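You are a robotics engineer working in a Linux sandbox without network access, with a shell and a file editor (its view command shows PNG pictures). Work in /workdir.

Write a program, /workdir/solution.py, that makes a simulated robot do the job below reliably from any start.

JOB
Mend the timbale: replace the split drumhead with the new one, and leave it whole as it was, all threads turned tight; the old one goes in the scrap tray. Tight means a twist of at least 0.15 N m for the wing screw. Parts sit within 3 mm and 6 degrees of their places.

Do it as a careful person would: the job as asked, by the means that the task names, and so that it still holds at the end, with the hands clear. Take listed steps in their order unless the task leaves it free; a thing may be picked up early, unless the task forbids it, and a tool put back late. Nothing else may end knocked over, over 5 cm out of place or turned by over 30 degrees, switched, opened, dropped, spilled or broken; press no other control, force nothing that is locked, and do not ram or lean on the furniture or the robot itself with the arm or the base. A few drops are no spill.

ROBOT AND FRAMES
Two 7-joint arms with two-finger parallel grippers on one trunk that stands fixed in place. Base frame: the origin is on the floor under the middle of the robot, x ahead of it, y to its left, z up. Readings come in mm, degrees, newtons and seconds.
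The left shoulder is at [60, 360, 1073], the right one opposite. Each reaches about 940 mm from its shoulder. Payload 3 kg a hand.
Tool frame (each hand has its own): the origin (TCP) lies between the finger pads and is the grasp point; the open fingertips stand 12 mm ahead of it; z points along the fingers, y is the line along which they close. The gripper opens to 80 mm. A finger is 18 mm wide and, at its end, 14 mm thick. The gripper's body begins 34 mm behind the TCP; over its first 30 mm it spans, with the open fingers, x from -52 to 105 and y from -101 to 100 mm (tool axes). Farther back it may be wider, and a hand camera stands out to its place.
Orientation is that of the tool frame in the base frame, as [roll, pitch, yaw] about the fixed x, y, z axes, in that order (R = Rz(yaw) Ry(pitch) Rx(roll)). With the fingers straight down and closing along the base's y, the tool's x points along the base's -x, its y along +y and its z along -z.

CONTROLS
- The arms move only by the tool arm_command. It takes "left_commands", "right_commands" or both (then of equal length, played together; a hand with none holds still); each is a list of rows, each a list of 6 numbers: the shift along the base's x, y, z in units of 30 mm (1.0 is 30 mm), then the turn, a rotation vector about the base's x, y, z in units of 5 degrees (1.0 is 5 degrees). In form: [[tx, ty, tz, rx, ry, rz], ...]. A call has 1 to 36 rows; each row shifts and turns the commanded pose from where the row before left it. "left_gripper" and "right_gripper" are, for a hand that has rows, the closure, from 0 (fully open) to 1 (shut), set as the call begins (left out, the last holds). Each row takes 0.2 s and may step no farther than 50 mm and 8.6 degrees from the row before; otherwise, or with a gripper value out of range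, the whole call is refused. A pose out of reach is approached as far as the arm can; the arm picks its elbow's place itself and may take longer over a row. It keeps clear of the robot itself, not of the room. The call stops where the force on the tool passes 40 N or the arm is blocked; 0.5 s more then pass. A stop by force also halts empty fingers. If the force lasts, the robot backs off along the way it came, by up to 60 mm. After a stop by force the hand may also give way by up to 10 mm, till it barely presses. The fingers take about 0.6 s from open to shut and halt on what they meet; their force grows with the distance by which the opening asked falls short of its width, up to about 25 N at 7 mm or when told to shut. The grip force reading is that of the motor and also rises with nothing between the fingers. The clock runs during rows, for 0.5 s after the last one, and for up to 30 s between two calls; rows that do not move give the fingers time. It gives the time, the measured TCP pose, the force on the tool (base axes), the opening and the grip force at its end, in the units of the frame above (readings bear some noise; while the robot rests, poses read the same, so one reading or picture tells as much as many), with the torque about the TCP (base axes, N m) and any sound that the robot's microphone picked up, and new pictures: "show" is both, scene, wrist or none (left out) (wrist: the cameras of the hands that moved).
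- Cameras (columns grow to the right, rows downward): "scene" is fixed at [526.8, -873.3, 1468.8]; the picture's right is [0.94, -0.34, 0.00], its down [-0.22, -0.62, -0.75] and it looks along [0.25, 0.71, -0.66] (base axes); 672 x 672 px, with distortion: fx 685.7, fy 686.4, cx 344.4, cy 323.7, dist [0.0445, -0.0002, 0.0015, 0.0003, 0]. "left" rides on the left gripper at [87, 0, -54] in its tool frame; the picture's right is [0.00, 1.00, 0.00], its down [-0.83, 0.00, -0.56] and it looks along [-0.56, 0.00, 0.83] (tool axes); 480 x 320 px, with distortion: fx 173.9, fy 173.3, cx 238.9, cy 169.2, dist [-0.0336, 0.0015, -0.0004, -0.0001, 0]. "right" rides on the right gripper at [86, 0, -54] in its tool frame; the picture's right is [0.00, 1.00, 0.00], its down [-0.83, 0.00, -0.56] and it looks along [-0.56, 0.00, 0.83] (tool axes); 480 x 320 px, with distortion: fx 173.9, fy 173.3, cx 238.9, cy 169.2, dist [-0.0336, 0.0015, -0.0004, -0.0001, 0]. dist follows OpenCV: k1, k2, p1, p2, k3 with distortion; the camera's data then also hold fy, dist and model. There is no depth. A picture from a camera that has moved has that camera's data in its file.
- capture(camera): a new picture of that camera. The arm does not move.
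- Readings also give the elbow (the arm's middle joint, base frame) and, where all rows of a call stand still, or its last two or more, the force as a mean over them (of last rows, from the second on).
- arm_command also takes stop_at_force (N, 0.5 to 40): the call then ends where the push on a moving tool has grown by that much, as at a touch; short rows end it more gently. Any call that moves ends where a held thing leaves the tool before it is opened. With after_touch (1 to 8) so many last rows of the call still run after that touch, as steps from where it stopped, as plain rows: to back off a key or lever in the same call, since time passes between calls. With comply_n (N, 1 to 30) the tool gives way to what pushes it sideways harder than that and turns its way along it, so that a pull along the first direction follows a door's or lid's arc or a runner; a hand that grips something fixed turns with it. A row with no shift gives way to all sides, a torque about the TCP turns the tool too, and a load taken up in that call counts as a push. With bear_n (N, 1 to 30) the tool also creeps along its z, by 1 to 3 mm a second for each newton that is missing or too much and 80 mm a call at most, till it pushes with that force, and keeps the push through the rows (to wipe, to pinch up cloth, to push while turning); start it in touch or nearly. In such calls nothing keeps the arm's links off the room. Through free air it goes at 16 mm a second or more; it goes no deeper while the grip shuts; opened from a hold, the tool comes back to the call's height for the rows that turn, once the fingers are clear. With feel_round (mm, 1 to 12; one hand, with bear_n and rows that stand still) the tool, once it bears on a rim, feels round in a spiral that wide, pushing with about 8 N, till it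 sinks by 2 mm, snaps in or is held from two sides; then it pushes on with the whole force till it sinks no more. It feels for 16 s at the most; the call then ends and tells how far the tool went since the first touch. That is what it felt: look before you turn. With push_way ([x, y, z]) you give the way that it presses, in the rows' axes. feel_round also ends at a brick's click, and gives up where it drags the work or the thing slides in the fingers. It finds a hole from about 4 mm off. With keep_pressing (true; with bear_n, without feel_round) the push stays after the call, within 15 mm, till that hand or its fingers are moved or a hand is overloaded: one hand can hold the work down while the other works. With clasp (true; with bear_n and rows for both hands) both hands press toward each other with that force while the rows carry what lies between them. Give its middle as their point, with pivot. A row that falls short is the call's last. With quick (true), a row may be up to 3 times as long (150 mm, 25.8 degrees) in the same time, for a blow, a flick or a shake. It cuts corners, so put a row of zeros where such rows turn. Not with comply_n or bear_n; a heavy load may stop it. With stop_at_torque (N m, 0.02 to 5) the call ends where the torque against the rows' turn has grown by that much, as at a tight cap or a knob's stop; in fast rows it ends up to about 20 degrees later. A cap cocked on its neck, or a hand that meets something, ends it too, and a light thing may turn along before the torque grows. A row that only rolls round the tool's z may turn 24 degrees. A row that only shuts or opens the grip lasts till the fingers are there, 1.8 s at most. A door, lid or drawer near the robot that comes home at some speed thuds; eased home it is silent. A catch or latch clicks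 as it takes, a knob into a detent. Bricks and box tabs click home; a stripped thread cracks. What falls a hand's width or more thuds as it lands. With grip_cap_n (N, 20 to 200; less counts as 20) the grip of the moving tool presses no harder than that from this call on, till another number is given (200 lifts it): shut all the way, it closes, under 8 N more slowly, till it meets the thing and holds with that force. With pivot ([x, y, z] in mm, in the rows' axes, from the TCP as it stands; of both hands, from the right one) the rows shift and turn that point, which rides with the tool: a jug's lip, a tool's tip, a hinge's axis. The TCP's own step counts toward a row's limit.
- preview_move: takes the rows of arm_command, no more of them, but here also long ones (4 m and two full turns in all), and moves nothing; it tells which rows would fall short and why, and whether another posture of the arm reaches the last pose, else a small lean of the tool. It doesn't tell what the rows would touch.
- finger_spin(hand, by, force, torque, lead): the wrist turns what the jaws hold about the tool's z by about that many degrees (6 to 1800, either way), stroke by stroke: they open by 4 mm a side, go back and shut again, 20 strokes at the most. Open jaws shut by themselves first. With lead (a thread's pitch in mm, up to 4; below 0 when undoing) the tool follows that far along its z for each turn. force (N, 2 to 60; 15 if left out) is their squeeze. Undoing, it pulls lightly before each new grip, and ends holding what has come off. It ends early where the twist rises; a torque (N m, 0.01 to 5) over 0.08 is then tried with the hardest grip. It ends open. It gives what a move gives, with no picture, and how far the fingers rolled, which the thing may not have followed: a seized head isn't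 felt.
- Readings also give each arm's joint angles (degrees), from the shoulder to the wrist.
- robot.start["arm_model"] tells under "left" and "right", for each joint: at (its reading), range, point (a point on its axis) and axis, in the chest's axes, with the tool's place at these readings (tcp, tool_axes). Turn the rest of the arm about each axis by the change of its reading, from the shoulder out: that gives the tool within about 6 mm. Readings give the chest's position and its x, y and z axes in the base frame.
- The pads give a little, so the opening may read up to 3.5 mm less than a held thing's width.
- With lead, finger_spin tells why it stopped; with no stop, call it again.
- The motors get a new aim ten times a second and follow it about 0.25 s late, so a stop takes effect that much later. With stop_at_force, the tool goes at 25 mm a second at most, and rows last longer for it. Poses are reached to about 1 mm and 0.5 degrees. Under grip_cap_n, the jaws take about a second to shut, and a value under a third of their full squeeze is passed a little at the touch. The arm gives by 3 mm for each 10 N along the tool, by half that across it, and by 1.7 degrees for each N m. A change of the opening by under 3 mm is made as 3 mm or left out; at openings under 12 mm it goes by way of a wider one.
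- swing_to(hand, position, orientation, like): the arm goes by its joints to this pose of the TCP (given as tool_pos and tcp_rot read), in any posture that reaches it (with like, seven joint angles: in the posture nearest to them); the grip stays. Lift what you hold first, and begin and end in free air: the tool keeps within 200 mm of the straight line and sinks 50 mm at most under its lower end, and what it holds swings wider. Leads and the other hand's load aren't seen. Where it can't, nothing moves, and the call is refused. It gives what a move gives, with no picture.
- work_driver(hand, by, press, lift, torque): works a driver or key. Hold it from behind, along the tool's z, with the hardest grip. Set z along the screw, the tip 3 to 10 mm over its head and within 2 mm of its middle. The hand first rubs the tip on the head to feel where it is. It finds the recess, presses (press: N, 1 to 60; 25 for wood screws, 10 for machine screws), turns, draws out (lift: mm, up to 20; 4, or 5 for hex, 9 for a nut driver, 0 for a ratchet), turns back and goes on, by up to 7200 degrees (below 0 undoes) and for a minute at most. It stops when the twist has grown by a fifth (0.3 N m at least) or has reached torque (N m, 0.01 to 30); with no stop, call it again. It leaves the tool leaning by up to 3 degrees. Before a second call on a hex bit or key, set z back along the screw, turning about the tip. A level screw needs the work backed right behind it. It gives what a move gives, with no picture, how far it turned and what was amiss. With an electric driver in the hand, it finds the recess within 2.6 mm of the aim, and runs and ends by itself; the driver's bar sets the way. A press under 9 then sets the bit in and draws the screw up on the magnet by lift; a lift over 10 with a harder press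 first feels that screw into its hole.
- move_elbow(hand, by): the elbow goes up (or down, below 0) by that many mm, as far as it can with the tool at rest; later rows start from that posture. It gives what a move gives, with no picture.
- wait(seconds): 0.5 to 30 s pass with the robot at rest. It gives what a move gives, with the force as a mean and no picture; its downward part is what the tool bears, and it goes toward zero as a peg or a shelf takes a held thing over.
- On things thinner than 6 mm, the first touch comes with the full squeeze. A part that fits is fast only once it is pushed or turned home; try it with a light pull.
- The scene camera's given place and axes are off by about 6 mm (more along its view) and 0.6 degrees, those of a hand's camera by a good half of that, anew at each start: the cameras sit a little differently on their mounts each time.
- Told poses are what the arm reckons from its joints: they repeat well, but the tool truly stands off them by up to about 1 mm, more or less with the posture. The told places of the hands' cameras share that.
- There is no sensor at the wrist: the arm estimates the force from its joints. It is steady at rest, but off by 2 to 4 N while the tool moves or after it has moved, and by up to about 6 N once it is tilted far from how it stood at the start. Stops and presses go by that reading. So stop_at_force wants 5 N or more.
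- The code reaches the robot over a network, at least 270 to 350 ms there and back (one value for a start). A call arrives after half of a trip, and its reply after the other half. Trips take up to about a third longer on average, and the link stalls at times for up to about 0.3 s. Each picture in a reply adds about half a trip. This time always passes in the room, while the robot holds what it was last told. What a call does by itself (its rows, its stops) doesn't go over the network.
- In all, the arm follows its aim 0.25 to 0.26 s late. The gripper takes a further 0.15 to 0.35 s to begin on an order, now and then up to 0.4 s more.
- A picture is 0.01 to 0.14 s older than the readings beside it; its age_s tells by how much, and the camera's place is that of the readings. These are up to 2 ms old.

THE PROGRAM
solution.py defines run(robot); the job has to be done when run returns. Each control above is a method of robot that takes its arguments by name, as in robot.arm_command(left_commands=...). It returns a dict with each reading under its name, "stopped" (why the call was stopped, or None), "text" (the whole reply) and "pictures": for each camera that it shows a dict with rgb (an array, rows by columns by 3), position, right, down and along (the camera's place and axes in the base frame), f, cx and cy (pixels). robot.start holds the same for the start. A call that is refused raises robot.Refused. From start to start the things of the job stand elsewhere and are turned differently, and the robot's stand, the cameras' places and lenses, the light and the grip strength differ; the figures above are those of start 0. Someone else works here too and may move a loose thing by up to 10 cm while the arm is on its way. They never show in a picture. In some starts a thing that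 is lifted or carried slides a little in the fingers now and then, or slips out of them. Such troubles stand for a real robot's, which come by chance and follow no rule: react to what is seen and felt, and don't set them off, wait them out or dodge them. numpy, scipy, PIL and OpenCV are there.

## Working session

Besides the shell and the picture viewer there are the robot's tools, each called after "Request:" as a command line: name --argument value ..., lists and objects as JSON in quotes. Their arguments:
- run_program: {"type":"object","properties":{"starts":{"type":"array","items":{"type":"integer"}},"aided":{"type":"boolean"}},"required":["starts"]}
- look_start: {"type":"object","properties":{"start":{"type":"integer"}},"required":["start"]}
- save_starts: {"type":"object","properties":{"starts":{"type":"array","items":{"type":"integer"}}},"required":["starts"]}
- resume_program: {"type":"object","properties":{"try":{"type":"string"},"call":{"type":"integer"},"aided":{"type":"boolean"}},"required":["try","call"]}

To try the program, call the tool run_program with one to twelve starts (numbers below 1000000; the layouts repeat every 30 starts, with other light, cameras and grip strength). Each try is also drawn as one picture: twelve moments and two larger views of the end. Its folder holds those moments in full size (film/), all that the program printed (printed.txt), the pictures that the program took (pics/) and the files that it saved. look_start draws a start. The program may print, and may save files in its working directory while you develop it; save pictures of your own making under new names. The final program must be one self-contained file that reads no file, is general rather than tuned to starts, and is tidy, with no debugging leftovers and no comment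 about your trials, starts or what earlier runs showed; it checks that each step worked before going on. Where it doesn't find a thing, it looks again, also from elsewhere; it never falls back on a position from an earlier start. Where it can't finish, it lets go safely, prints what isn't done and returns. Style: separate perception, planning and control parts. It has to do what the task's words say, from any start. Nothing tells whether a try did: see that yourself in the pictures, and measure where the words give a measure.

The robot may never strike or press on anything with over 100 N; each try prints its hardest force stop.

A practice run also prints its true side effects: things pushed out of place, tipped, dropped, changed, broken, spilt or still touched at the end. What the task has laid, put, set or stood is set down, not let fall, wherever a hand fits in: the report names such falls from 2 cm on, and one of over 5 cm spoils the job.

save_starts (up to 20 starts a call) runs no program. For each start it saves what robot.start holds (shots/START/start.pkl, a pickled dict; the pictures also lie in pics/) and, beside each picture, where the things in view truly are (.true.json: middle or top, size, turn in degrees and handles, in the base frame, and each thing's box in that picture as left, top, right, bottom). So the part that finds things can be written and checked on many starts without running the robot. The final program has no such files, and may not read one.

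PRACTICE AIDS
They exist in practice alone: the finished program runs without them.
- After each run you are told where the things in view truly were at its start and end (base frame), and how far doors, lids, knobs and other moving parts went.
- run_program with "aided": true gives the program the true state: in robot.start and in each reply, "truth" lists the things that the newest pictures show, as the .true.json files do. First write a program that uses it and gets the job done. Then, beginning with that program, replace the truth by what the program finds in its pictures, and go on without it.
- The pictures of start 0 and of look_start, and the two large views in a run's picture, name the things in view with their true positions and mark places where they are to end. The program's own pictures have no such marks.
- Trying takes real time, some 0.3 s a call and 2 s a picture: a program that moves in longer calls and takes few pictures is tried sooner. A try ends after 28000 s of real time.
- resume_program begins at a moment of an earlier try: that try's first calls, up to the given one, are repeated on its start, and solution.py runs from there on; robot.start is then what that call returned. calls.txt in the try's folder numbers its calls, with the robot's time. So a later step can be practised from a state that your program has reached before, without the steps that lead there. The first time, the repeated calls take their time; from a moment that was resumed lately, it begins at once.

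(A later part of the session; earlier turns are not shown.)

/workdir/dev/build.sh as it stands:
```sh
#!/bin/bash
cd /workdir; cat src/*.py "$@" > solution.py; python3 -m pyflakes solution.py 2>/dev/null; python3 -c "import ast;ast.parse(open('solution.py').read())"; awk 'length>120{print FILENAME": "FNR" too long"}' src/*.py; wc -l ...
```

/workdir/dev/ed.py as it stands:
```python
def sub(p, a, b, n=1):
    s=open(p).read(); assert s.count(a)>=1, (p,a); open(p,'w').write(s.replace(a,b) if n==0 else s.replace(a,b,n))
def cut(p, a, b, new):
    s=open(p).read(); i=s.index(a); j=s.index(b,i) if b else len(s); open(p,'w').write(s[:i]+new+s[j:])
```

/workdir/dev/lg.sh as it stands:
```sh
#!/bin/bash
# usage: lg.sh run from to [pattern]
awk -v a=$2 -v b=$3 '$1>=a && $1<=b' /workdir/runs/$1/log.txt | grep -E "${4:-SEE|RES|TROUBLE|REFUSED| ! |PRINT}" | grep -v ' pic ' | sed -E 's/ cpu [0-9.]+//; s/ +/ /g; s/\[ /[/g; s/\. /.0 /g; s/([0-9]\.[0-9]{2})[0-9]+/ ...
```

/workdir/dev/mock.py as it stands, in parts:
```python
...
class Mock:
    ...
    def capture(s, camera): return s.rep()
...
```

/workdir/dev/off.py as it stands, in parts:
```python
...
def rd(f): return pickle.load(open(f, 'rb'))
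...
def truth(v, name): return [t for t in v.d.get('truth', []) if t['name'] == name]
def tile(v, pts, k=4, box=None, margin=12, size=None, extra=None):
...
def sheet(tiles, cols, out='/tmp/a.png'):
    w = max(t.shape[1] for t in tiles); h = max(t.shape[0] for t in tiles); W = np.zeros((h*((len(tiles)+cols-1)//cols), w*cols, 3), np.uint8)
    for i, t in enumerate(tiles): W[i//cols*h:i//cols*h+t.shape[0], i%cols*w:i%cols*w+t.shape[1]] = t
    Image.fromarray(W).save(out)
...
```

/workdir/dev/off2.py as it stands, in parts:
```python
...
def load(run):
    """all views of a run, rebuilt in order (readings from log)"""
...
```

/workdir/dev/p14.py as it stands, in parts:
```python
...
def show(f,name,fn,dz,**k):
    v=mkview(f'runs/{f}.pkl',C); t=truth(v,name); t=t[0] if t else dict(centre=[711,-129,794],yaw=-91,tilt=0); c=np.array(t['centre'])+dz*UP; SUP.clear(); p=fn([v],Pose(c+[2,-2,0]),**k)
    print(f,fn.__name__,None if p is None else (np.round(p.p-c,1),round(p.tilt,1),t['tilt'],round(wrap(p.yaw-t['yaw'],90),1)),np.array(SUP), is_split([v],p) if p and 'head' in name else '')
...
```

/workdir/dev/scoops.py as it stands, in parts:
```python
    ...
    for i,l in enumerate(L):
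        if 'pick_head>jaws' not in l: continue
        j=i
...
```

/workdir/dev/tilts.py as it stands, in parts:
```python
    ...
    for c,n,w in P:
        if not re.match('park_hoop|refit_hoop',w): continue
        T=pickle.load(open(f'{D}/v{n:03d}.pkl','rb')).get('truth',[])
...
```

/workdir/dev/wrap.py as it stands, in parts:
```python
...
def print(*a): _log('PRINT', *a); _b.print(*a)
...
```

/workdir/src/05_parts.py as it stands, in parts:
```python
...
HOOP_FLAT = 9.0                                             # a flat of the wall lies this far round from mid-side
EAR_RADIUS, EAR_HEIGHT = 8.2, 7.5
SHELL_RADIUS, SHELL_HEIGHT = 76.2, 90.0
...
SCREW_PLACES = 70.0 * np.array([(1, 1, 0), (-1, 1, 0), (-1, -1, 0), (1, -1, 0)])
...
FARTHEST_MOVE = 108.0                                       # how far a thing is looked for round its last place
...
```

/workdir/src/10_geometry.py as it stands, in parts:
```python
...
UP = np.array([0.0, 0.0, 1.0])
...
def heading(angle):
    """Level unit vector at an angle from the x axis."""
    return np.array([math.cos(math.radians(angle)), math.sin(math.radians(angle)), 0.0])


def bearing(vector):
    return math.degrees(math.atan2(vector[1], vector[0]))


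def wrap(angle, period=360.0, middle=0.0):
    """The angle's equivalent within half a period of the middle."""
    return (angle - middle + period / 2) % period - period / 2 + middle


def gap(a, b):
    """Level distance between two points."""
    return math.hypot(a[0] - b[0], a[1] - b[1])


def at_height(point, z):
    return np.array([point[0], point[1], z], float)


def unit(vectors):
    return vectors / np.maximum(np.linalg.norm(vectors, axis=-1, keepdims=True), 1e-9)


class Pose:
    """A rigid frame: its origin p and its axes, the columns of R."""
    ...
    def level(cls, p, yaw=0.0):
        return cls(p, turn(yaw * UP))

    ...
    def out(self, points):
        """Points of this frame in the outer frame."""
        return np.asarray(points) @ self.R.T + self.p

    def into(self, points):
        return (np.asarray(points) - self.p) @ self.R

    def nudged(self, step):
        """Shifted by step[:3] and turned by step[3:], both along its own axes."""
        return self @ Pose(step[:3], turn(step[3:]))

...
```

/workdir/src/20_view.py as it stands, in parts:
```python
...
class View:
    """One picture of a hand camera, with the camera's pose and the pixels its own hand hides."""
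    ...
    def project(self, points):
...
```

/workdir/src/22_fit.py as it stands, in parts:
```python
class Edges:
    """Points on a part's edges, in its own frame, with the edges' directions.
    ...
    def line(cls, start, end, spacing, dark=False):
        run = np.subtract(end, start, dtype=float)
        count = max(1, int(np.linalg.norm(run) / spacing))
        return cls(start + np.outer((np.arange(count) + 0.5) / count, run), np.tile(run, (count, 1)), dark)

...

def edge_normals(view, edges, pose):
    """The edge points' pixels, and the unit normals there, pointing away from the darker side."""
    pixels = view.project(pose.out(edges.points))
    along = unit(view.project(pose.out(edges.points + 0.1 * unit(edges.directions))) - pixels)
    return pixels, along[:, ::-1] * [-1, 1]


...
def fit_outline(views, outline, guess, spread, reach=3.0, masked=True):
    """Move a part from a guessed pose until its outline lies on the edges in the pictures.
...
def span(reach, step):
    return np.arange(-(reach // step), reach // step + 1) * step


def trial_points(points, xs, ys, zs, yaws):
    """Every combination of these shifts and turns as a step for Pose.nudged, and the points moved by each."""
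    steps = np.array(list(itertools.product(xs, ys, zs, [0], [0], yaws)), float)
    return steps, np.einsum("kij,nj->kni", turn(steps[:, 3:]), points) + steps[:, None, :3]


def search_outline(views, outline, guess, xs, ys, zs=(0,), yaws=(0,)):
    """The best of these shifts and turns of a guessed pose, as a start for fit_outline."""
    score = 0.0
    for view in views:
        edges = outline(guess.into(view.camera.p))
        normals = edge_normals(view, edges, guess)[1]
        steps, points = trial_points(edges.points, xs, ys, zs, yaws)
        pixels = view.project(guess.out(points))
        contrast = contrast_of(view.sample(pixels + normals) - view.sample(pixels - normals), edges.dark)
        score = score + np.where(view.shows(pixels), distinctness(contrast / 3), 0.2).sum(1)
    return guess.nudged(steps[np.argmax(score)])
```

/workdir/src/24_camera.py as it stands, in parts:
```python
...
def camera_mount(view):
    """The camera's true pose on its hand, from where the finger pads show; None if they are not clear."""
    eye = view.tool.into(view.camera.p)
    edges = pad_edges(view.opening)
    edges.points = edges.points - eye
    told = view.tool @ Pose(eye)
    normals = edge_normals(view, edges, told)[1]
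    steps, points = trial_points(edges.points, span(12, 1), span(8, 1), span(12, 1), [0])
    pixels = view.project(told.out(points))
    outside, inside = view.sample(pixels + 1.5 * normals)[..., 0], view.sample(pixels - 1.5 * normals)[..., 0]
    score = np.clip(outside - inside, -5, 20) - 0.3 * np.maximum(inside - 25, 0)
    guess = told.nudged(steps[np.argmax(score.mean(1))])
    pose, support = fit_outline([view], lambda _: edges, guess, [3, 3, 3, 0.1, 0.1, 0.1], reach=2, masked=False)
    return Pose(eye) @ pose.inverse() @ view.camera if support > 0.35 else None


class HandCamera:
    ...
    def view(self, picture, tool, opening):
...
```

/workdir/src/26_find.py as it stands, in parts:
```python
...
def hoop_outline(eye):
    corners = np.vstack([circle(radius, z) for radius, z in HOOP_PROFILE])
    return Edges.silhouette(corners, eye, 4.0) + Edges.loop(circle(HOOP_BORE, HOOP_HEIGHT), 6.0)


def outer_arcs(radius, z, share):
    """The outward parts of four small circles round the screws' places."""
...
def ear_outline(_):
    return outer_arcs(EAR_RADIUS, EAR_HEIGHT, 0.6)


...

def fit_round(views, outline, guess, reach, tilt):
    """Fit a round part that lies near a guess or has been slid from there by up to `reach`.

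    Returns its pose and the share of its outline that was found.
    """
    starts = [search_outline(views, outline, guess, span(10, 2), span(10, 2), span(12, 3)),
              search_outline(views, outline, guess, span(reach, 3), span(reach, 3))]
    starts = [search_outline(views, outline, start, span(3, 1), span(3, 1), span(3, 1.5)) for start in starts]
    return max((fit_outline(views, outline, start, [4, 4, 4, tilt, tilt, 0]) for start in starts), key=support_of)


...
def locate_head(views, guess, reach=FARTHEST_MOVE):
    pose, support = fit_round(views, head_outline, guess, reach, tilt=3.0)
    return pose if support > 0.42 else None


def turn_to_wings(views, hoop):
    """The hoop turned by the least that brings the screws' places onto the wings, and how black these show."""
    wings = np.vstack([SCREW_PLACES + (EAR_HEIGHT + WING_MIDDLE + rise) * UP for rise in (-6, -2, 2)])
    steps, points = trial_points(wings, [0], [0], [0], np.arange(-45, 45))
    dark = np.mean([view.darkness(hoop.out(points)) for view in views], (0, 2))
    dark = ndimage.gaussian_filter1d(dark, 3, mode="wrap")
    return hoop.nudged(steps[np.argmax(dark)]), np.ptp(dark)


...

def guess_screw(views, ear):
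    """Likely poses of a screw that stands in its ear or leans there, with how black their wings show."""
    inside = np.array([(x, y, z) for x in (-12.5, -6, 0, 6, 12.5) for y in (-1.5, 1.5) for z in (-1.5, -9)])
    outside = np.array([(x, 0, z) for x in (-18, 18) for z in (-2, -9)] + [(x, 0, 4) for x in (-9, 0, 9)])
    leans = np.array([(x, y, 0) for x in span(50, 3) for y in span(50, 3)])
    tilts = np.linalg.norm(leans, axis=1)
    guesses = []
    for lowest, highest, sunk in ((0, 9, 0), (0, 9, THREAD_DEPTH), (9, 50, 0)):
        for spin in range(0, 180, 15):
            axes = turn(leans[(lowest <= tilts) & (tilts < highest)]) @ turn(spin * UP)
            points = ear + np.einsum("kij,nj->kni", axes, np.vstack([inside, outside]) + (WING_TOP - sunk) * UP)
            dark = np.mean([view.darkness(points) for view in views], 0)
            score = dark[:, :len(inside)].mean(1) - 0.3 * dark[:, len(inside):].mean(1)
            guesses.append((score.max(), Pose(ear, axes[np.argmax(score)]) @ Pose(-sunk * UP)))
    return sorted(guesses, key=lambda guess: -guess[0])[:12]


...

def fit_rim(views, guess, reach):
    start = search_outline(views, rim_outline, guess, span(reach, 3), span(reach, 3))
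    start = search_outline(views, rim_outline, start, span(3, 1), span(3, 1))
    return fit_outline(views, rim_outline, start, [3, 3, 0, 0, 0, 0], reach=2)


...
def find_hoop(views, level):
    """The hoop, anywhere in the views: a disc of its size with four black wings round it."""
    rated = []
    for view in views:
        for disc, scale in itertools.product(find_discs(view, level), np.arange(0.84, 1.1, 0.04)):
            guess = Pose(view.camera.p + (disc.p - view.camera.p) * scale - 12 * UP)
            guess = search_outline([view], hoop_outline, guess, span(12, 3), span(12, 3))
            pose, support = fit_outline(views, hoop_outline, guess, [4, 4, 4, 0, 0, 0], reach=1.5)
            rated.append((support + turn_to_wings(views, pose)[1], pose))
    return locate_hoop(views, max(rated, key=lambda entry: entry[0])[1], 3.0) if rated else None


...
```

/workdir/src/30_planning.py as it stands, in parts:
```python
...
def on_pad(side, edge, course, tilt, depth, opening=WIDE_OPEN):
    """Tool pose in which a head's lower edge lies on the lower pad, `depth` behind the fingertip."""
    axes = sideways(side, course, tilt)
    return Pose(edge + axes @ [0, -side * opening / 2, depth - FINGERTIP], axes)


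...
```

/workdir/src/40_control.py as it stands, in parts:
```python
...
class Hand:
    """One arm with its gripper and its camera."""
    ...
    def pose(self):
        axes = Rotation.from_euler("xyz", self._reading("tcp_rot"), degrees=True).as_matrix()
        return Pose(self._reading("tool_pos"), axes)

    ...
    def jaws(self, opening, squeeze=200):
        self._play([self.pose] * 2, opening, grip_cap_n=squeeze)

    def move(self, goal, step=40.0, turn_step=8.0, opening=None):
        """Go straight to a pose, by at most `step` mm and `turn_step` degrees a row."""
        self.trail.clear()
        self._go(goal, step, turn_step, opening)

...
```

Request:
resume_program --try "021_start20" --call 269 --aided true

```text
start 20: the program ran to its end; ended at 744 s after 17 calls; force stops 0; side effects: none; picture: runs/025_start20/film.png
truly, at the start (base frame, mm): new drumhead middle [825.0, 190.0, 784.0], turned -90.0 degrees; drum hoop middle [710.0, -130.0, 843.0], turned -90.0 degrees; wing screw middle [780.0, -200.0, 834.0], turned -90.0 degrees; wing screw middle [780.0, -60.0, 834.0], turned -90.0 degrees; wing screw middle [640.0, -60.0, 835.0], turned -90.0 degrees; wing screw middle [640.0, -200.0, 835.0], turned -90.0 degrees; split drumhead middle [710.0, -130.0, 836.0], turned -90.0 degrees; scrap tray top [820.0, -455.0, 753.0], turned -90.0 degrees; timbale shell middle [710.0, -130.0, 794.0], turned -90.0 degrees; drum board middle [760.0, -130.0, 759.0], turned -90.0 degrees; scrap tray middle [820.0, -455.0, 760.0], turned -90.0 degrees; blue synth lead middle [736.0, 455.0, 742.0]; blue synth plug middle [838.0, 434.0, 745.0], turned -1.0 degrees
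truly, at the end (base frame, mm): new drumhead middle [826.0, 184.0, 784.0], turned -90.0 degrees; drum hoop middle [651.0, 155.0, 790.0], turned -90.0 degrees; wing screw middle [720.0, 84.0, 786.0], turned -36.0 degrees; wing screw middle [720.0, 225.0, 786.0], turned 158.0 degrees; wing screw middle [580.0, 224.0, 781.0], turned 161.0 degrees; wing screw middle [579.0, 79.0, 791.0], turned 137.0 degrees; split drumhead middle [829.0, -446.0, 758.0], turned -136.0 degrees; scrap tray top [821.0, -454.0, 753.0], turned -90.0 degrees; blue synth lead middle [736.0, 455.0, 742.0]; drum board middle [760.0, -130.0, 759.0], turned -90.0 degrees; timbale shell middle [705.0, -124.0, 794.0], turned -94.0 degrees
ready tip [805.5 287.8 772.5] tilt 57 head [825. 190. 784.] 0 depth -15.7 o 80.0
s tip [809.8 265.5 770.5] tilt 57 head [825. 190. 784.] 0 depth 7.0 o 80.0
s tip [810.4 267.1 776.5] tilt 57 head [825. 190. 786.] 1 depth 5.5 o 80.0
r tip [810.2 267.3 779.1] tilt 60 head [826. 188. 786.] 1 depth 3.1 o 80.0
r tip [810.  267.7 783.5] tilt 63 head [826. 186. 787.] 2 depth 0.7 o 80.0
r tip [809.6 267.5 786. ] tilt 66 head [826. 184. 784.] 0 depth -1.1 o 80.0
r tip [809.9 269.  787.6] tilt 69 head [826. 184. 784.] 0 depth -2.6 o 80.0
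r tip [810.1 267.5 793.2] tilt 72 head [826. 184. 784.] 0 depth -1.1 o 80.0
shut tip [812.4 255.5 831.1] tilt 72 head [826. 184. 784.] 0 depth 11.2 o 0.0
```

```bash
cd /workdir; cat > dev/x2.py <<'EOF'

def run(robot):
    Hand._view = lambda s, r: None
    hand = Hand(robot, 'left'); course = -79; way = heading(course); home = np.array([825., 190, 779])
    def head():
        t = [t for t in robot.capture(camera='scene')['truth'] if t['name'] == 'new drumhead'][0]
        return np.array(t['centre'], float), t['tilt']
    for depth, draw, step in [(8.6, 0, 4), (8.6, 0, 8), (8.6, 1.5, 4), (10, 0, 4), (8.6, 1.5, 8), (8.6, 3, 4), (7, 0, 4), (8.6, 0, 4), (8.6, -1.5, 4), (8.6, 0, 2)]:
        H, t = head(); edge = at_height(H, 779) - 84 * way
        if t > 1 or gap(H, home) > 12: print('lost', H, t); return
        under = on_pad(1, edge - 2.5 * UP, course, 33, depth); up = on_pad(1, edge + 16 * UP - draw * way, course, 18, depth)
        hand.move(under - 22 * way, step=8, opening=80); hand.move(under, step=4)
        hand.move(up, step=1.3 * step, turn_step=step); hand.jaws(0)
        G, t = head(); loc = hand.pose.into(G)
        print((depth, draw, step), 'from', H[:2] - home[:2], 'o', hand.opening, 'in grip depth %.1f x %.1f tilt %d' % (96 - loc[2], loc[0], t))
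        back = at_height(home - H, 0) - 4 * way if hand.opening > 3 else 0 * UP
        hand.move(up + back, step=4); hand.jaws(80); hand.move(under + back, step=5, turn_step=4); hand.move(under + back - 22 * way, step=6)
EOF
dev/build.sh dev/x2.py
```

```text
1367 solution.py
```

Request:
resume_program --try "021_start20" --call 269 --aided true

```text
start 20: the program ran to its end; ended at 862 s after 91 calls; force stops 0; side effects: none; picture: runs/026_start20/film.png
truly, at the start (base frame, mm): new drumhead middle [825.0, 190.0, 784.0], turned -90.0 degrees; drum hoop middle [710.0, -130.0, 843.0], turned -90.0 degrees; wing screw middle [780.0, -200.0, 834.0], turned -90.0 degrees; wing screw middle [780.0, -60.0, 834.0], turned -90.0 degrees; wing screw middle [640.0, -60.0, 835.0], turned -90.0 degrees; wing screw middle [640.0, -200.0, 835.0], turned -90.0 degrees; split drumhead middle [710.0, -130.0, 836.0], turned -90.0 degrees; scrap tray top [820.0, -455.0, 753.0], turned -90.0 degrees; timbale shell middle [710.0, -130.0, 794.0], turned -90.0 degrees; drum board middle [760.0, -130.0, 759.0], turned -90.0 degrees; scrap tray middle [820.0, -455.0, 760.0], turned -90.0 degrees; blue synth lead middle [736.0, 455.0, 742.0]; blue synth plug middle [838.0, 434.0, 745.0], turned -1.0 degrees
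truly, at the end (base frame, mm): new drumhead middle [821.0, 180.0, 787.0], turned -95.0 degrees; drum hoop middle [651.0, 155.0, 790.0], turned -90.0 degrees; wing screw middle [720.0, 84.0, 786.0], turned -36.0 degrees; wing screw middle [719.0, 225.0, 786.0], turned 158.0 degrees; wing screw middle [580.0, 224.0, 781.0], turned 161.0 degrees; wing screw middle [579.0, 80.0, 791.0], turned 136.0 degrees; split drumhead middle [829.0, -446.0, 758.0], turned -136.0 degrees; scrap tray top [821.0, -454.0, 753.0], turned -90.0 degrees; blue synth plug middle [838.0, 434.0, 745.0], turned -1.0 degrees; blue synth lead middle [736.0, 455.0, 742.0]; drum board middle [760.0, -130.0, 759.0], turned -90.0 degrees; timbale shell middle [705.0, -124.0, 794.0], turned -94.0 degrees
(8.6, 0, 4) from [0. 0.] o 6.1 in grip depth 3.4 x 1.4 tilt 17
(8.6, 0, 8) from [-1. -6.] o 10.1 in grip depth 6.6 x 0.4 tilt 17
(8.6, 1.5, 4) from [ 0. -3.] o 6.1 in grip depth 4.2 x 1.7 tilt 18
(10, 0, 4) from [-4. -6.] o 6.1 in grip depth 5.8 x 0.7 tilt 18
(8.6, 1.5, 8) from [ 0. -8.] o 6.2 in grip depth 5.6 x 1.8 tilt 18
(8.6, 3, 4) from [-2. -6.] o 5.8 in grip depth 2.4 x 2.0 tilt 17
(7, 0, 4) from [-5. -5.] o 5.8 in grip depth 3.0 x -0.1 tilt 18
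(8.6, 0, 4) from [ 0. -4.] o 6.1 in grip depth 4.6 x 2.2 tilt 18
(8.6, -1.5, 4) from [ 0. -6.] o 5.5 in grip depth 6.0 x 1.5 tilt 18
lost [821. 180. 787.] 3
```

```bash
cd /workdir; cat > /tmp/a.py <<'EOF'
exec(open('/workdir/dev/off2.py').read())
V=load('021_start22'); T=[]
K=[k for k in V if 'refit_hoop' in V[k].where]
for k in (K[3],K[5]):
    v=V[k]; offs=np.stack(np.meshgrid(span(170,.5),span(150,.5),[0.],indexing='ij'),-1)[:,:,0]; pts=np.array([740,290,779])+offs
    im=cv2.remap(v.rgb,v.project(pts).astype(np.float32),None,cv2.INTER_CUBIC)
    for x in range(600,911,50): cv2.line(im,(0,(x-570)*2),(12,(x-570)*2),(255,0,0),1); cv2.putText(im,str(x),(14,(x-570)*2+4),0,.4,(255,0,0))
    for y in range(150,441,50): cv2.line(im,((y-140)*2,0),((y-140)*2,700),(0,0,255),1); cv2.putText(im,str(y),((y-140)*2+2,14),0,.4,(0,0,255))
    T.append(im)
sheet(T,2)
EOF
python3 /tmp/a.py
```

```text
(no output)
```

View /tmp/a.png

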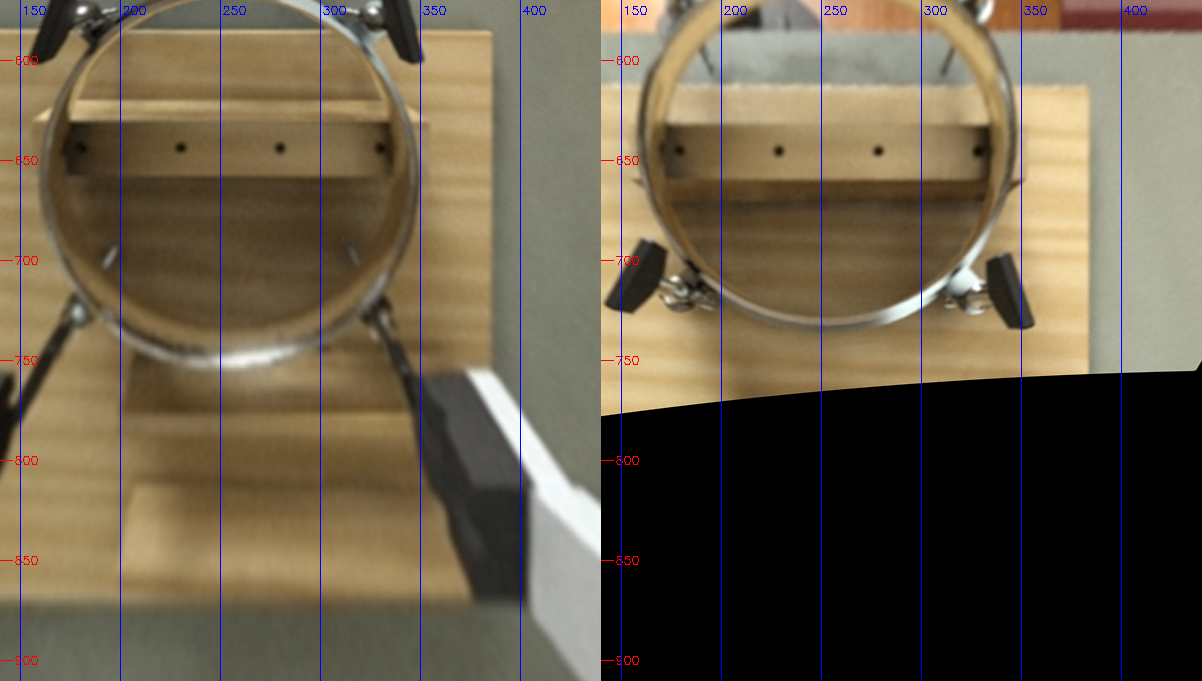

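```bash
cd /workdir; for a in "22 618 634" "27 660 675" "24 268 294"; do set -- $a; W=220 dev/lg.sh 021_start$1 $2 $3 "." | grep -v survey | sed -E 's/DR .*//; s/seat_new_head>//; s/pick_head>//; s/_check_arrival.*//; s/ [0-9.]+ \.0 / /; s/q \[.*//' | cut -c1-150 | tail -13; echo; done; for s in 19 22 23 24 27 29; do echo -n "$s: "; grep -E "stand_screw_up>follow|start_screw>is_free>advance|RES tighten" runs/021_start$s/log.txt | awk '/follow/{printf ($3=="!")?"R! ":"R "} /is_free/{printf "T "} /RES/{printf "%d ", ($5=="None")?450:$5}'; echo; done
```

```text
 623 tighten>_roll>roll l [780.8,39.4,869.7] [-179.8,-0.5,21.1] o 5.3 F [2.4,-2.3,-0.3] Tz -0.01 
 624 _go_back>_roll>roll l [779.3,37.9,869.9] [-179.7,0.2,-158.7] o 35.3 F [0.2,-2.9,0.0] Tz -0.12 
 625 tighten>_grip>jaws l [779.0,38.4,870.0] [-179.8,0.3,-159.2] o 5.3 F [0.1,-2.9,-1.3] Tz 0.0 
 626 tighten>_roll>roll l [778.8,39.3,870.0] [-180.0,0.2,171.1] o 5.3 F [1.3,0.0,-0.9] Tz -0.09 
 627 tighten>_roll>roll l [779.5,39.6,869.9] [179.9,0.2,140.8] o 5.3 F [0.4,3.4,-0.5] Tz -0.05 
 628 tighten>_roll>roll l [780.2,40.2,869.8] [179.8,0.2,110.9] o 5.3 F [0.0,4.2,0.5] Tz -0.08 
 629 tighten>_roll>roll l [780.6,41.0,869.8] [179.6,0.2,80.9] o 5.3 F [2.4,1.5,0.0] Tz -0.07 
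 630 tighten>_roll>roll l [781.0,40.8,869.7] [179.8,-0.1,51.1] o 5.3 F [3.9,3.2,-0.7] Tz -0.05 
 631 tighten>_roll>roll l [781.0,40.7,869.6] [179.9,-0.2,20.8] o 5.3 F [4.8,0.6,0.1] Tz 0.08 
 632 _go_back>_roll>roll l [777.7,36.7,869.8] [179.9,-0.1,-158.5] o 35.7 F [1.2,0.6,-0.9] Tz -0.11 
 633 tighten>_grip>jaws l [778.2,36.9,869.7] [179.8,0.0,-158.5] o 29.6 F [2.0,1.1,-0.8] Tz -0.1 
 633 1632.1 TROUBLE the fingers do not hold a wing screw tighten_screws>tighten>_grip>_trouble
 634 back_out>jaws l [777.8,35.5,869.8] [179.8,0.0,-159.0] o 35.7 F [0.3,-2.7,-0.8] Tz -0.05 

 664 tighten>_roll>roll l [641.2,38.8,870.9] [179.8,-0.2,23.3] o 5.5 F [0.0,0.6,1.1] Tz 0.0 
 665 _go_back>_roll>roll l [642.3,38.4,871.8] [-179.8,-0.2,-156.0] o 35.6 F [1.6,-1.6,0.4] Tz -0.07 
 666 tighten>_grip>jaws l [642.3,38.8,871.5] [-180.0,-0.3,-156.4] o 5.5 F [-1.6,0.0,1.4] Tz -0.04 
 667 tighten>_roll>roll l [642.3,38.4,871.4] [179.9,-0.2,173.7] o 5.5 F [-3.1,2.1,0.3] Tz -0.04 
 668 tighten>_roll>roll l [642.4,38.4,871.1] [-179.9,-0.3,143.2] o 5.5 F [0.1,-2.1,0.1] Tz -0.02 
 669 tighten>_roll>roll l [642.1,38.2,871.0] [-179.9,-0.3,113.7] o 5.5 F [-0.8,-1.1,0.6] Tz 0.13 
 670 tighten>_roll>roll l [642.0,38.6,870.9] [-179.5,-0.1,83.5] o 5.5 F [-2.7,-1.1,1.6] Tz 0.05 
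 671 tighten>_roll>roll l [642.1,39.4,871.0] [-179.7,0.1,53.4] o 5.5 F [-1.7,-1.5,-0.2] Tz 0.05 
 672 tighten>_roll>roll l [642.6,40.4,870.9] [-179.4,0.2,24.0] o 5.5 F [-2.1,4.0,1.3] Tz -0.11 
 673 _go_back>_roll>roll l [641.4,36.9,871.9] [180.0,0.1,-156.3] o 35.7 F [0.0,-0.1,-1.1] Tz 0.11 
 674 tighten>_grip>jaws l [641.0,38.7,871.8] [179.8,0.1,-156.6] o 29.7 F [-4.1,2.6,1.9] Tz 0.11 
 674 1719.5 TROUBLE the fingers do not hold a wing screw tighten_screws>tighten>_grip>_trouble
 675 back_out>jaws l [640.9,38.7,871.8] [179.9,0.1,-156.6] o 35.7 F [0.5,-2.4,0.3] Tz 0.12 

 277 bring_head>carry>advance l [737.3,-52.1,953.8] [-104.0,-0.1,160.2] o 6.1 F [0.5,2.0,4.0] Tz 0.07 
 278 bring_head>carry>advance l [738.1,-51.9,888.4] [-104.2,0.0,159.6] o 6.1 F [0.0,-2.2,3.6] Tz 0.1 
 279 seat_head>bring_head>advance l [738.1,-51.6,869.3] [-103.5,0.0,160.1] o 6.1 F [-1.0,0.9,3.9] Tz 0.33 
 280 seat_head>advance l [740.2,-44.9,870.7] [-104.1,-0.1,160.1] o 6.1 F [0.5,0.4,5.0] Tz 0.12 
 281 seat_head>jaws l [740.3,-44.7,870.4] [-104.1,-0.1,160.1] o 80.1 F [0.2,0.5,5.1] Tz 0.14 
 282 seat_head>move l [746.2,-30.1,867.2] [-104.1,-0.1,160.1] o 80.1 F [-0.2,-1.4,2.8] Tz 0.17 
 283 seat_head>move l [750.9,-15.2,929.6] [-104.1,-0.1,159.7] o 80.1 F [0.3,1.8,2.8] Tz 0.13 
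 284 swing>rise>move l [751.1,-15.1,1019.2] [-104.1,-0.1,159.7] o 80.1 F [-0.4,-0.2,2.5] Tz 0.09 
 285 measure>go_home>swing l [450.2,419.5,1049.8] [180.0,0.2,-179.9] o 80.1 F [3.1,-0.7,2.0] Tz 0.09 
 287 770.9 SEE locate_head [707.2 -128.4 833.9] yaw 0.4 tilt 2.6 err [-0.8 0.6 0.2] dyaw 0.0 | true [708.0 -129.0 833.6] tilt 3 top 850.0
 293 780.9 SEE locate_shell [710.0 -129.0 838.7] yaw 0.5 tilt 0.0 err [0.0 -0.0 -0.3] dyaw -0.5 | true [710.0 -129.0 839.] tilt 0 top 839.0
 293 780.9 TROUBLE the new head does not sit level on the shell _trouble
 294 back_out>rise>move l [711.1,-128.5,1020.9] [174.3,-6.1,5.6] o 80.1 F [1.2,-0.8,1.8] Tz -0.05 

19: R T T R R T T 450 450 450 450 168 286 358 128 2 2 2 4 
22: R T T R R T R T 450 450 450 450 30 262 330 131 4 2 2 2 
23: T R T R T T 450 450 450 450 173 257 473 155 2 2 11 6 
24: R R T T T R T R R T 450 450 450 144 225 342 256 5 17 15 2 2 
27: R R T T T T 450 450 170 257 450 450 4 2 48 187 2 2 4 5 
29: T R T T T 450 450 450 450 170 258 328 194 6 2 4 4 
```

```bash
cd /workdir; cat > /tmp/a.py <<'EOF'
exec(open('/workdir/dev/off2.py').read())
S=[]
for D in sorted(glob.glob('/workdir/runs/021*')+glob.glob('/workdir/runs/019*')):
    run=D.split('/')[-1]; V=load(run); n=0; last=None
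    for l in open(D+'/log.txt'):
        m=re.match(r'\s*(\d+)\s+[\d.]+ \. pic (\d+)',l)
        if m: n=int(m[2])
        if 'SEE locate_hoop' in l:
            vs=[V[n-2],V[n-1],V[n]]; T=[t for v in vs for t in truth(v,'drum hoop')]
            if not T or not hasattr(vs[0],'lab'): continue
            t=T[-1]; tl=sorted(s['tilt'] for s in truth(vs[-1],'wing screw'))
            key=(tuple(t['centre']),t['yaw'],tuple(tl))
            if key==last: continue
            last=key
            for v in vs: v.d={k:v.d[k] for k in ('truth',)}
            S.append((run,n,[dict(v.__dict__) | dict(camera=(v.camera.p,v.camera.R),tool=(v.tool.p,v.tool.R),lab=v.lab.astype(np.float16)) for v in vs],t,tl))
pickle.dump(S,open('/tmp/hoops.pkl','wb')); print(len(S))
EOF
python3 /tmp/a.py; cat > dev/hoopset.py <<'EOF'
exec(open('/workdir/dev/off2.py').read())
def unpack(d):
    v=View.__new__(View); v.__dict__.update(d); v.camera=Pose(*d['camera']); v.tool=Pose(*d['tool']); v.lab=d['lab'].astype(np.float32); return v
HS=[(run,n,[unpack(d) for d in ds],Pose.level(np.array(t['centre'])-[0,0,10.7],t['yaw']+90),t,tl) for run,n,ds,t,tl in rd('/tmp/hoops.pkl')]
EOF
cat > /tmp/a.py <<'EOF'
exec(open('/workdir/dev/hoopset.py').read())
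T=[]
for run,n,vs,P,t,tl in HS[::max(1,len(HS)//9)][:9]:
    P=fit_outline(vs,lambda e:hoop_outline(e)+ear_outline(e),P,[1,1,1,1,1,1],1.5)[0]
    for v in vs[:2]:
        k=np.argmin([gap(P.out(s),v.camera.p) for s in SCREW_PLACES]); F=P@Pose.level(SCREW_PLACES[k]+EAR_HEIGHT*UP,bearing(SCREW_PLACES[k]))
        offs=np.stack(np.meshgrid(span(24,.2),span(24,.2),[0.],indexing='ij'),-1)[:,:,0]
        im=cv2.remap(v.rgb,v.project(F.out(offs)).astype(np.float32),None,cv2.INTER_CUBIC)
        for a in range(0,241,25):
            for b in range(20,241,25): im[a+20 if a+20<241 else 0,b]=(0,255,0)
        T.append(im)
sheet(T,6)
EOF
python3 /tmp/a.py
```

```text
103
```

View /tmp/a.png

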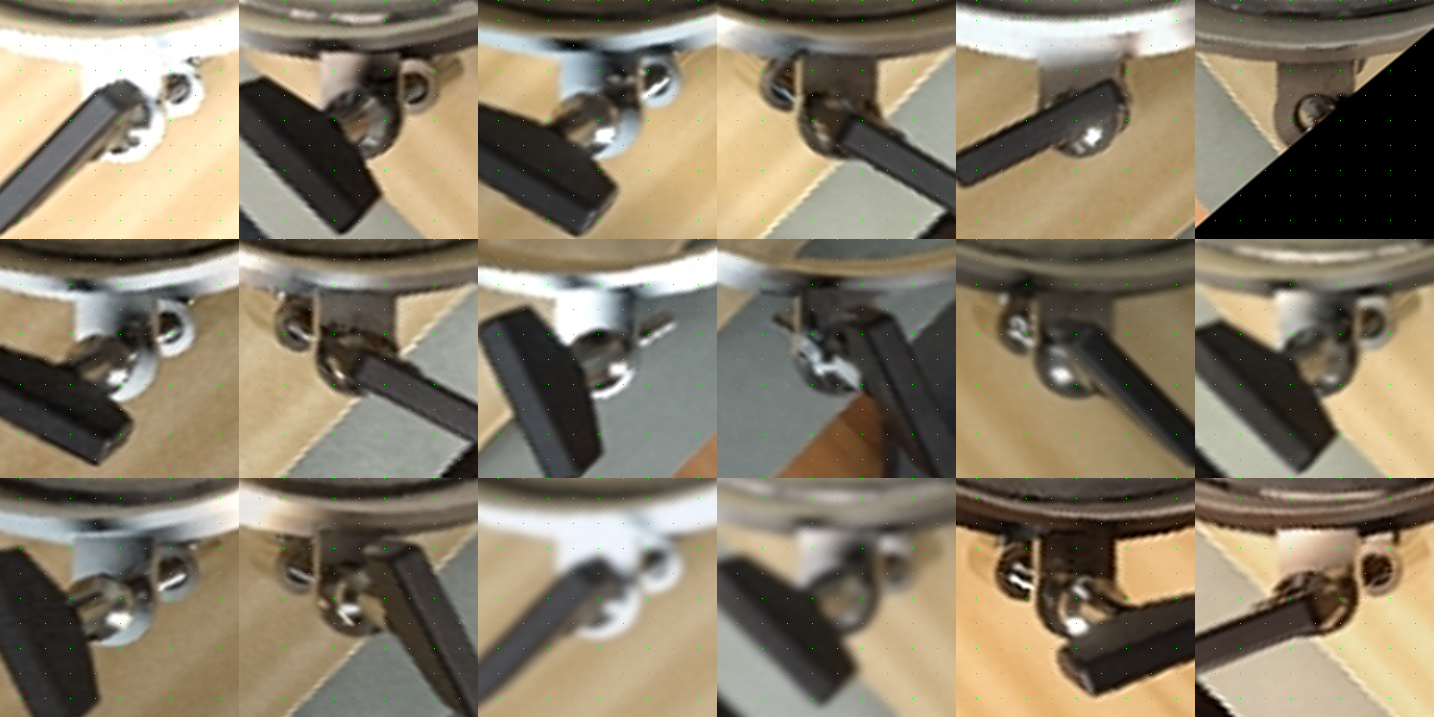

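```bash
cd /workdir; cp -r src /tmp/src_021; cat > /tmp/e.py <<'EOF'
exec(open('/workdir/dev/ed.py').read())
F='/workdir/src/22_fit.py'; N='/workdir/src/26_find.py'; K='/workdir/src/05_parts.py'
sub(F,'''        normals = edge_normals(view, edges, guess)[1]
        steps, points = trial_points(edges.points, xs, ys, zs, yaws)
        pixels = view.project(guess.out(points))
''','''        steps, points = trial_points(edges.points, xs, ys, zs, yaws)
        directions = trial_points(edges.directions, [0], [0], [0], yaws)[1]
        directions = np.tile(directions, (len(steps) // len(yaws), 1, 1))
        pixels, normals = edge_normals(view, points, directions, guess)
''')
sub(F,'''def edge_normals(view, edges, pose):
    """The edge points' pixels, and the unit normals there, pointing away from the darker side."""
    pixels = view.project(pose.out(edges.points))
    along = unit(view.project(pose.out(edges.points + 0.1 * unit(edges.directions))) - pixels)
    return pixels, along[:, ::-1] * [-1, 1]
''','''def edge_normals(view, points, directions, pose):
    """The edge points' pixels, and the unit normals there, pointing away from the darker side."""
    pixels = view.project(pose.out(points))
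    along = unit(view.project(pose.out(points + 0.1 * unit(directions))) - pixels)
    return pixels, along[..., ::-1] * [-1, 1]
''')
sub(F,'edge_normals(view, edges, pose)\n','edge_normals(view, edges.points, edges.directions, pose)\n')
sub('/workdir/src/24_camera.py','edge_normals(view, edges, told)','edge_normals(view, edges.points, edges.directions, told)')
sub(N,'''    return outer_arcs(EAR_RADIUS, EAR_HEIGHT, 0.6)
''','''    edges = outer_arcs(EAR_RADIUS, EAR_HEIGHT, 0.6)
    for place, side in itertools.product(SCREW_PLACES, (-1, 1)):
        flank = place + side * EAR_WIDTH / 2 * np.cross(UP, unit(place)) + EAR_HEIGHT * UP
        edges += Edges.line(flank - 11 * unit(place), flank - 4 * unit(place), 1.5)
    return edges
''')
sub(K,'EAR_RADIUS, EAR_HEIGHT = 8.2, 7.5','EAR_RADIUS, EAR_WIDTH, EAR_HEIGHT = 8.2, 14.8, 7.5')
EOF
python3 /tmp/e.py; cat > /tmp/a.py <<'EOF'
exec(open('/workdir/dev/hoopset.py').read())
rng=np.random.default_rng(0); R=[]
for run,n,vs,P,t,tl in HS[int(sys.argv[1])::2]:
    g=Pose.level(P.p+rng.normal(0,2,3),P.yaw+rng.uniform(-40,40))
    pose,sup=fit_round(vs,hoop_outline,g,3,2.0)
    s=search_outline(vs,ear_outline,pose,[0],[0],[0],span(45,0.5))
    ears=fit_outline(vs,ear_outline,s,[1,1,1,0,0,1],1.5)[1]
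    other=max(fit_outline(vs,ear_outline,search_outline(vs,ear_outline,s.nudged([0,0,0,0,0,45]),[0],[0],[0],span(38,.5)),[1,1,1,0,0,1],1.5)[1],0)
    f=fit_outline(vs,lambda e:hoop_outline(e)+ear_outline(e),s,[2,2,2,2,2,2],1.5)[0]
    e=wrap(f.yaw-P.yaw,90); R.append((*(f.p-P.p),e,sup,ears,other))
    if abs(e)>1.5 or np.linalg.norm(f.p-P.p)>3 or ears<other+.08: print(run,n,t['tilt'],tl,np.array(R[-1]))
R=np.array(R); print(np.median(R,0),R.std(0),np.percentile(R[:,4:],[0,5,95,100],axis=0).T)
EOF
(python3 /tmp/a.py 0 > /tmp/o0 & python3 /tmp/a.py 1 > /tmp/o1; wait); cat /tmp/o0 /tmp/o1
```

```text
021_start25 51 13 [30, 32, 49, 54] [ -5.6  -12.42   0.17 -31.01   0.63   0.43   0.29]
[ 0.26  0.38 -0.27 -0.05  0.68  0.54  0.24] [1.06 1.87 0.49 4.27 0.06 0.05 0.03] [[0.49 0.55 0.73 0.74]
 [0.43 0.46 0.61 0.62]
 [0.18 0.2  0.29 0.32]]
[ 0.14  0.07 -0.42 -0.03  0.64  0.54  0.24] [0.69 0.84 0.58 0.36 0.07 0.05 0.03] [[0.51 0.53 0.72 0.73]
 [0.43 0.46 0.62 0.64]
 [0.17 0.18 0.29 0.31]]
```

```bash
cd /workdir; W=330 dev/lg.sh 021_start27 221 222 "move_hoop" | head -2;  W=330 dev/lg.sh 021_start28 280 280 "carry" | head -1; grep -l "o 0.0 .*stopped" runs/01*/log.txt runs/00*/log.txt 2>/dev/null; grep -h " ! " runs/0{18,19,21}*/log.txt | grep -oE "(stopped in row [0-9]+ \([a-z ]+\): .{50}|heard: .*DR)" | sed -E 's/row [0-9]+ \([a-z ]+\)//; s/[0-9.]+/N/g' | sort | uniq -c
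```

```text
 221 601.8 .0 park_hoop>move_hoop>jaws l [722.2,49.4,855.9] [-179.7,0.4,170.7] o 1.8 F [2.4,-2.1,0.9] Tz 0.06 q [18 47 10 81 -9 52 20] DR [0.2 0.6 -0.9]
 222 603.8 ! park_hoop>move_hoop>advance l [722.6,49.6,879.7] [-179.6,0.4,171.1] o 0.0 F [1.1,-1.0,-1.2] Tz -0.06 q [18 45 10 80 -8 55 20] stopped in row 7 (left hand): the held thing left the tool; the commanded pose is now the DR [0.3 0.8 0.1]
 280 728.7 ! pick_head>carry>advance l [809.0,360.7,859.4] [-107.9,-0.1,-168.3] o 0.0 F [1.6,-1.9,-1.2] Tz 0.14 q [-22 62 13 69 64 75 -37] stopped in row 6 (left hand): the held thing left the tool; the commanded pose is now the DR [0.9 0.4 5.2]
      7 stopped in : the force on the tool changed by as much as was as
      1 stopped in : the force on the tool passed its limit at N N (th
      6 stopped in : the held thing left the tool; the commanded pose i
    234 stopped in : the torque grew by the amount asked; the commanded
```

```bash
cd /workdir; grep -B1 "held thing left" runs/0{18,19}*/log.txt | sed -E 's/Tz.*stopped/stopped/; s/Tz.*//; s/the held.*//; s/runs\///; s/\/log.txt//; s/ +/ /g' | cut -c1-200; ls -d runs/01[0-9]* | tr '\n' ' '
```

```text
019_start3- 568 1402.8 . start_screws>start_screw>spin>_go_back>_roll>roll l [782.6, 51.4, 870.2] [-179.6, 0.3, -157.6] o 35.7 F [-0.1, -2.3, -1.8] 
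019_start3: 569 1406.5 ! start_screws>start_screw>spin>_roll>roll l [781.7, 50.0, 870.4] [179.6, -0.2, 22.7] o 11.0 F [-0.5, -0.8, -1.4] stopped in row 12 (left hand): 
--
019_start3- 689 1731.2 . start_screws>start_screw>spin>_go_back>_roll>roll l [767.5, 27.4, 871.2] [-179.5, 0.0, -159.4] o 36.5 F [-0.8, -2.1, -1.1] 
019_start3: 690 1734.8 ! start_screws>start_screw>spin>_roll>roll l [767.8, 28.8, 870.5] [179.5, 0.0, 19.4] o 7.6 F [-2.0, -1.2, -2.2] stopped in row 12 (left hand): 
--
019_start3- 706 1781.2 . start_screws>start_screw>spin>_go_back>_roll>roll l [765.9, 28.6, 871.5] [-180.0, 0.1, -160.7] o 36.1 F [-1.2, -2.3, -0.9] 
019_start3: 707 1785.1 ! start_screws>start_screw>spin>_roll>roll l [770.3, 33.8, 871.8] [180.0, -0.2, 40.2] o 8.4 F [2.6, 0.3, -2.4] stopped in row 12 (left hand): 
--
019_start5- 511 1282.1 . start_screws>start_screw>spin>_go_back>_roll>roll l [782.3, 95.8, 871.3] [-179.9, 0.0, -155.5] o 36.0 F [-0.8, 1.8, -0.6] 
019_start5: 512 1285.8 ! start_screws>start_screw>spin>_roll>roll l [781.4, 95.8, 870.4] [180.0, 0.1, 47.4] o 13.2 F [-2.4, 1.8, 1.0] stopped in row 12 (left hand): 
runs/010_start1 runs/010_start13 runs/010_start14 runs/010_start15 runs/010_start16 runs/010_start17 runs/010_start18 runs/010_start2 runs/010_start5 runs/010_start6 runs/010_start8 runs/010_start9 runs/011_start0 runs/012_start0 runs/013_start0 runs/014_start0 runs/015_start0 runs/016_start0 runs/016_start3 runs/017_start0 runs/017_start3 runs/017_start9 runs/018_start0 runs/018_start3 runs/018_start9 runs/019_start0 runs/019_start1 runs/019_start21 runs/019_start3 runs/019_start5 runs/019_start9 
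```

```bash
cd /workdir; cat > /tmp/e.py <<'EOF'
exec(open('/workdir/dev/ed.py').read())
P='/workdir/src/30_planning.py'; C='/workdir/src/40_control.py'; J='/workdir/src/50_job.py'; K='/workdir/src/05_parts.py'; N='/workdir/src/26_find.py'
cut(N,'def turn_to_wings','def guess_screw','''def fit_ears(views, hoop):
    """The hoop turned by the least that brings its ears onto those in the pictures, and how well they show."""
    start = search_outline(views, ear_outline, hoop, [0], [0], [0], span(45, 0.5))
    return fit_outline(views, ear_outline, start, [1, 1, 1, 0, 0, 1], reach=1.5)


def locate_hoop(views, guess, reach=FARTHEST_MOVE):
    pose, support = fit_round(views, hoop_outline, guess, reach)
    pose, ears = fit_ears(views, pose)
    if support < 0.4 or ears < 0.35:
        return None
    return fit_outline(views, lambda eye: hoop_outline(eye) + ear_outline(eye), pose, [2, 2, 2, 2, 2, 2], 1.5)[0]


''')
sub(N,'def fit_round(views, outline, guess, reach, tilt):','def fit_round(views, outline, guess, reach):')
sub(N,'[4, 4, 4, tilt, tilt, 0]','[4, 4, 4, 4, 4, 0]')
sub(N,'guess, reach, tilt=3.0)','guess, reach)')
sub(N,'a disc of its size with four black wings round it','a disc of its size with four ears round it')
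sub(N,'turn_to_wings(views, pose)[1]','fit_ears(views, pose)[1]')
EOF
python3 /tmp/e.py; cat > /tmp/a.py <<'EOF'
exec(open('/workdir/dev/off2.py').read())
_f=fit_ears; last=[0]
def fit_ears(*a): r=_f(*a); last[0]=r[1]; return r
for D in sorted(glob.glob('/workdir/runs/021*')+glob.glob('/workdir/runs/019*')+glob.glob('/workdir/runs/020*'))[int(sys.argv[1])::2]:
    run=D.split('/')[-1]; V=load(run); n=0; seen=0
    for l in open(D+'/log.txt'):
        m=re.match(r'\s*(\d+)\s+[\d.]+ \. pic (\d+)',l)
        if m: n=int(m[2])
        if 'SEE find_hoop' in l and seen<2:
            seen+=1; vs=[V[n-1],V[n]]; t=[t for v in vs for t in truth(v,'drum hoop')][0]; t0=time.time(); p=find_hoop(vs,820)
            print(run,n,t['tilt'],p and (p.p-t['centre']+[0,0,10.7]).round(1),p and round(wrap(p.yaw-t['yaw'],90),1),p and round(p.tilt),'ears %.2f'%last[0],'%.0fs'%(time.time()-t0))
EOF
(python3 /tmp/a.py 0 > /tmp/o0 & python3 /tmp/a.py 1 > /tmp/o1; wait); cat /tmp/o0 /tmp/o1
```

```text
019_start0 2 0 [ 0.1  1.6 -2. ] -0.4 1 ears 0.65 20s
019_start21 2 0 [ 2.8  2.5 -0.9] 0.4 1 ears 0.60 22s
019_start5 2 0 [ 1.2  0.5 -0.9] 0.0 1 ears 0.66 20s
019_start5 110 1 [ 0.8  1.2 -0.1] 0.0 1 ears 0.65 15s
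020_start0 2 0 [ 0.1  1.4 -2.2] -0.1 1 ears 0.66 17s
020_start21 2 0 [ 2.7  2.7 -0.8] 0.1 1 ears 0.60 19s
020_start5 2 0 [ 1.3  0.5 -1. ] -0.2 1 ears 0.67 18s
021_start19 2 0 [-1.5 -0.  -1.2] -0.2 1 ears 0.63 18s
021_start22 2 0 [-0.7  1.7 -1.3] -0.2 1 ears 0.50 20s
021_start24 2 0 [ 0.3 -0.4 -4.7] -0.6 1 ears 0.51 19s
021_start26 2 0 [-1.7 -1.3 -1.4] 0.1 1 ears 0.57 20s
021_start26 50 0 [-0.3 -1.2 -2.3] -0.2 1 ears 0.53 18s
021_start28 2 0 [-1.3  0.2  2.5] -0.4 1 ears 0.57 17s
019_start1 2 0 [-2.5 -1.   0.9] -0.1 1 ears 0.64 19s
019_start3 2 0 [-0.3 -1.9  1.7] -0.3 1 ears 0.49 21s
019_start3 130 1 [-0.1 -1.1  0.6] -0.1 1 ears 0.46 18s
019_start9 2 0 [-0.4 -0.5 -1.8] 0.7 1 ears 0.51 15s
020_start1 2 0 [-2.3 -0.8  0.8] -0.4 1 ears 0.66 18s
020_start3 2 0 [-0.7 -2.8  2.4] 1.9 1 ears 0.45 18s
020_start9 2 0 [-0.5 -0.2 -1.6] 0.7 1 ears 0.49 19s
021_start20 2 0 [-0.5 -0.1 -0.5] -0.6 1 ears 0.67 17s
021_start23 2 0 [-1.6 -0.5  0.2] -0.2 1 ears 0.64 16s
021_start25 2 0 [-0.4 -4.6 -0.6] -1.2 1 ears 0.58 18s
021_start25 53 13 None None None ears 0.30 18s
021_start27 2 0 [ 0.5 -4.2 -1.6] -0.5 1 ears 0.62 14s
021_start29 2 0 [-0.7 -0.1 -0.6] -1.0 1 ears 0.68 19s
```

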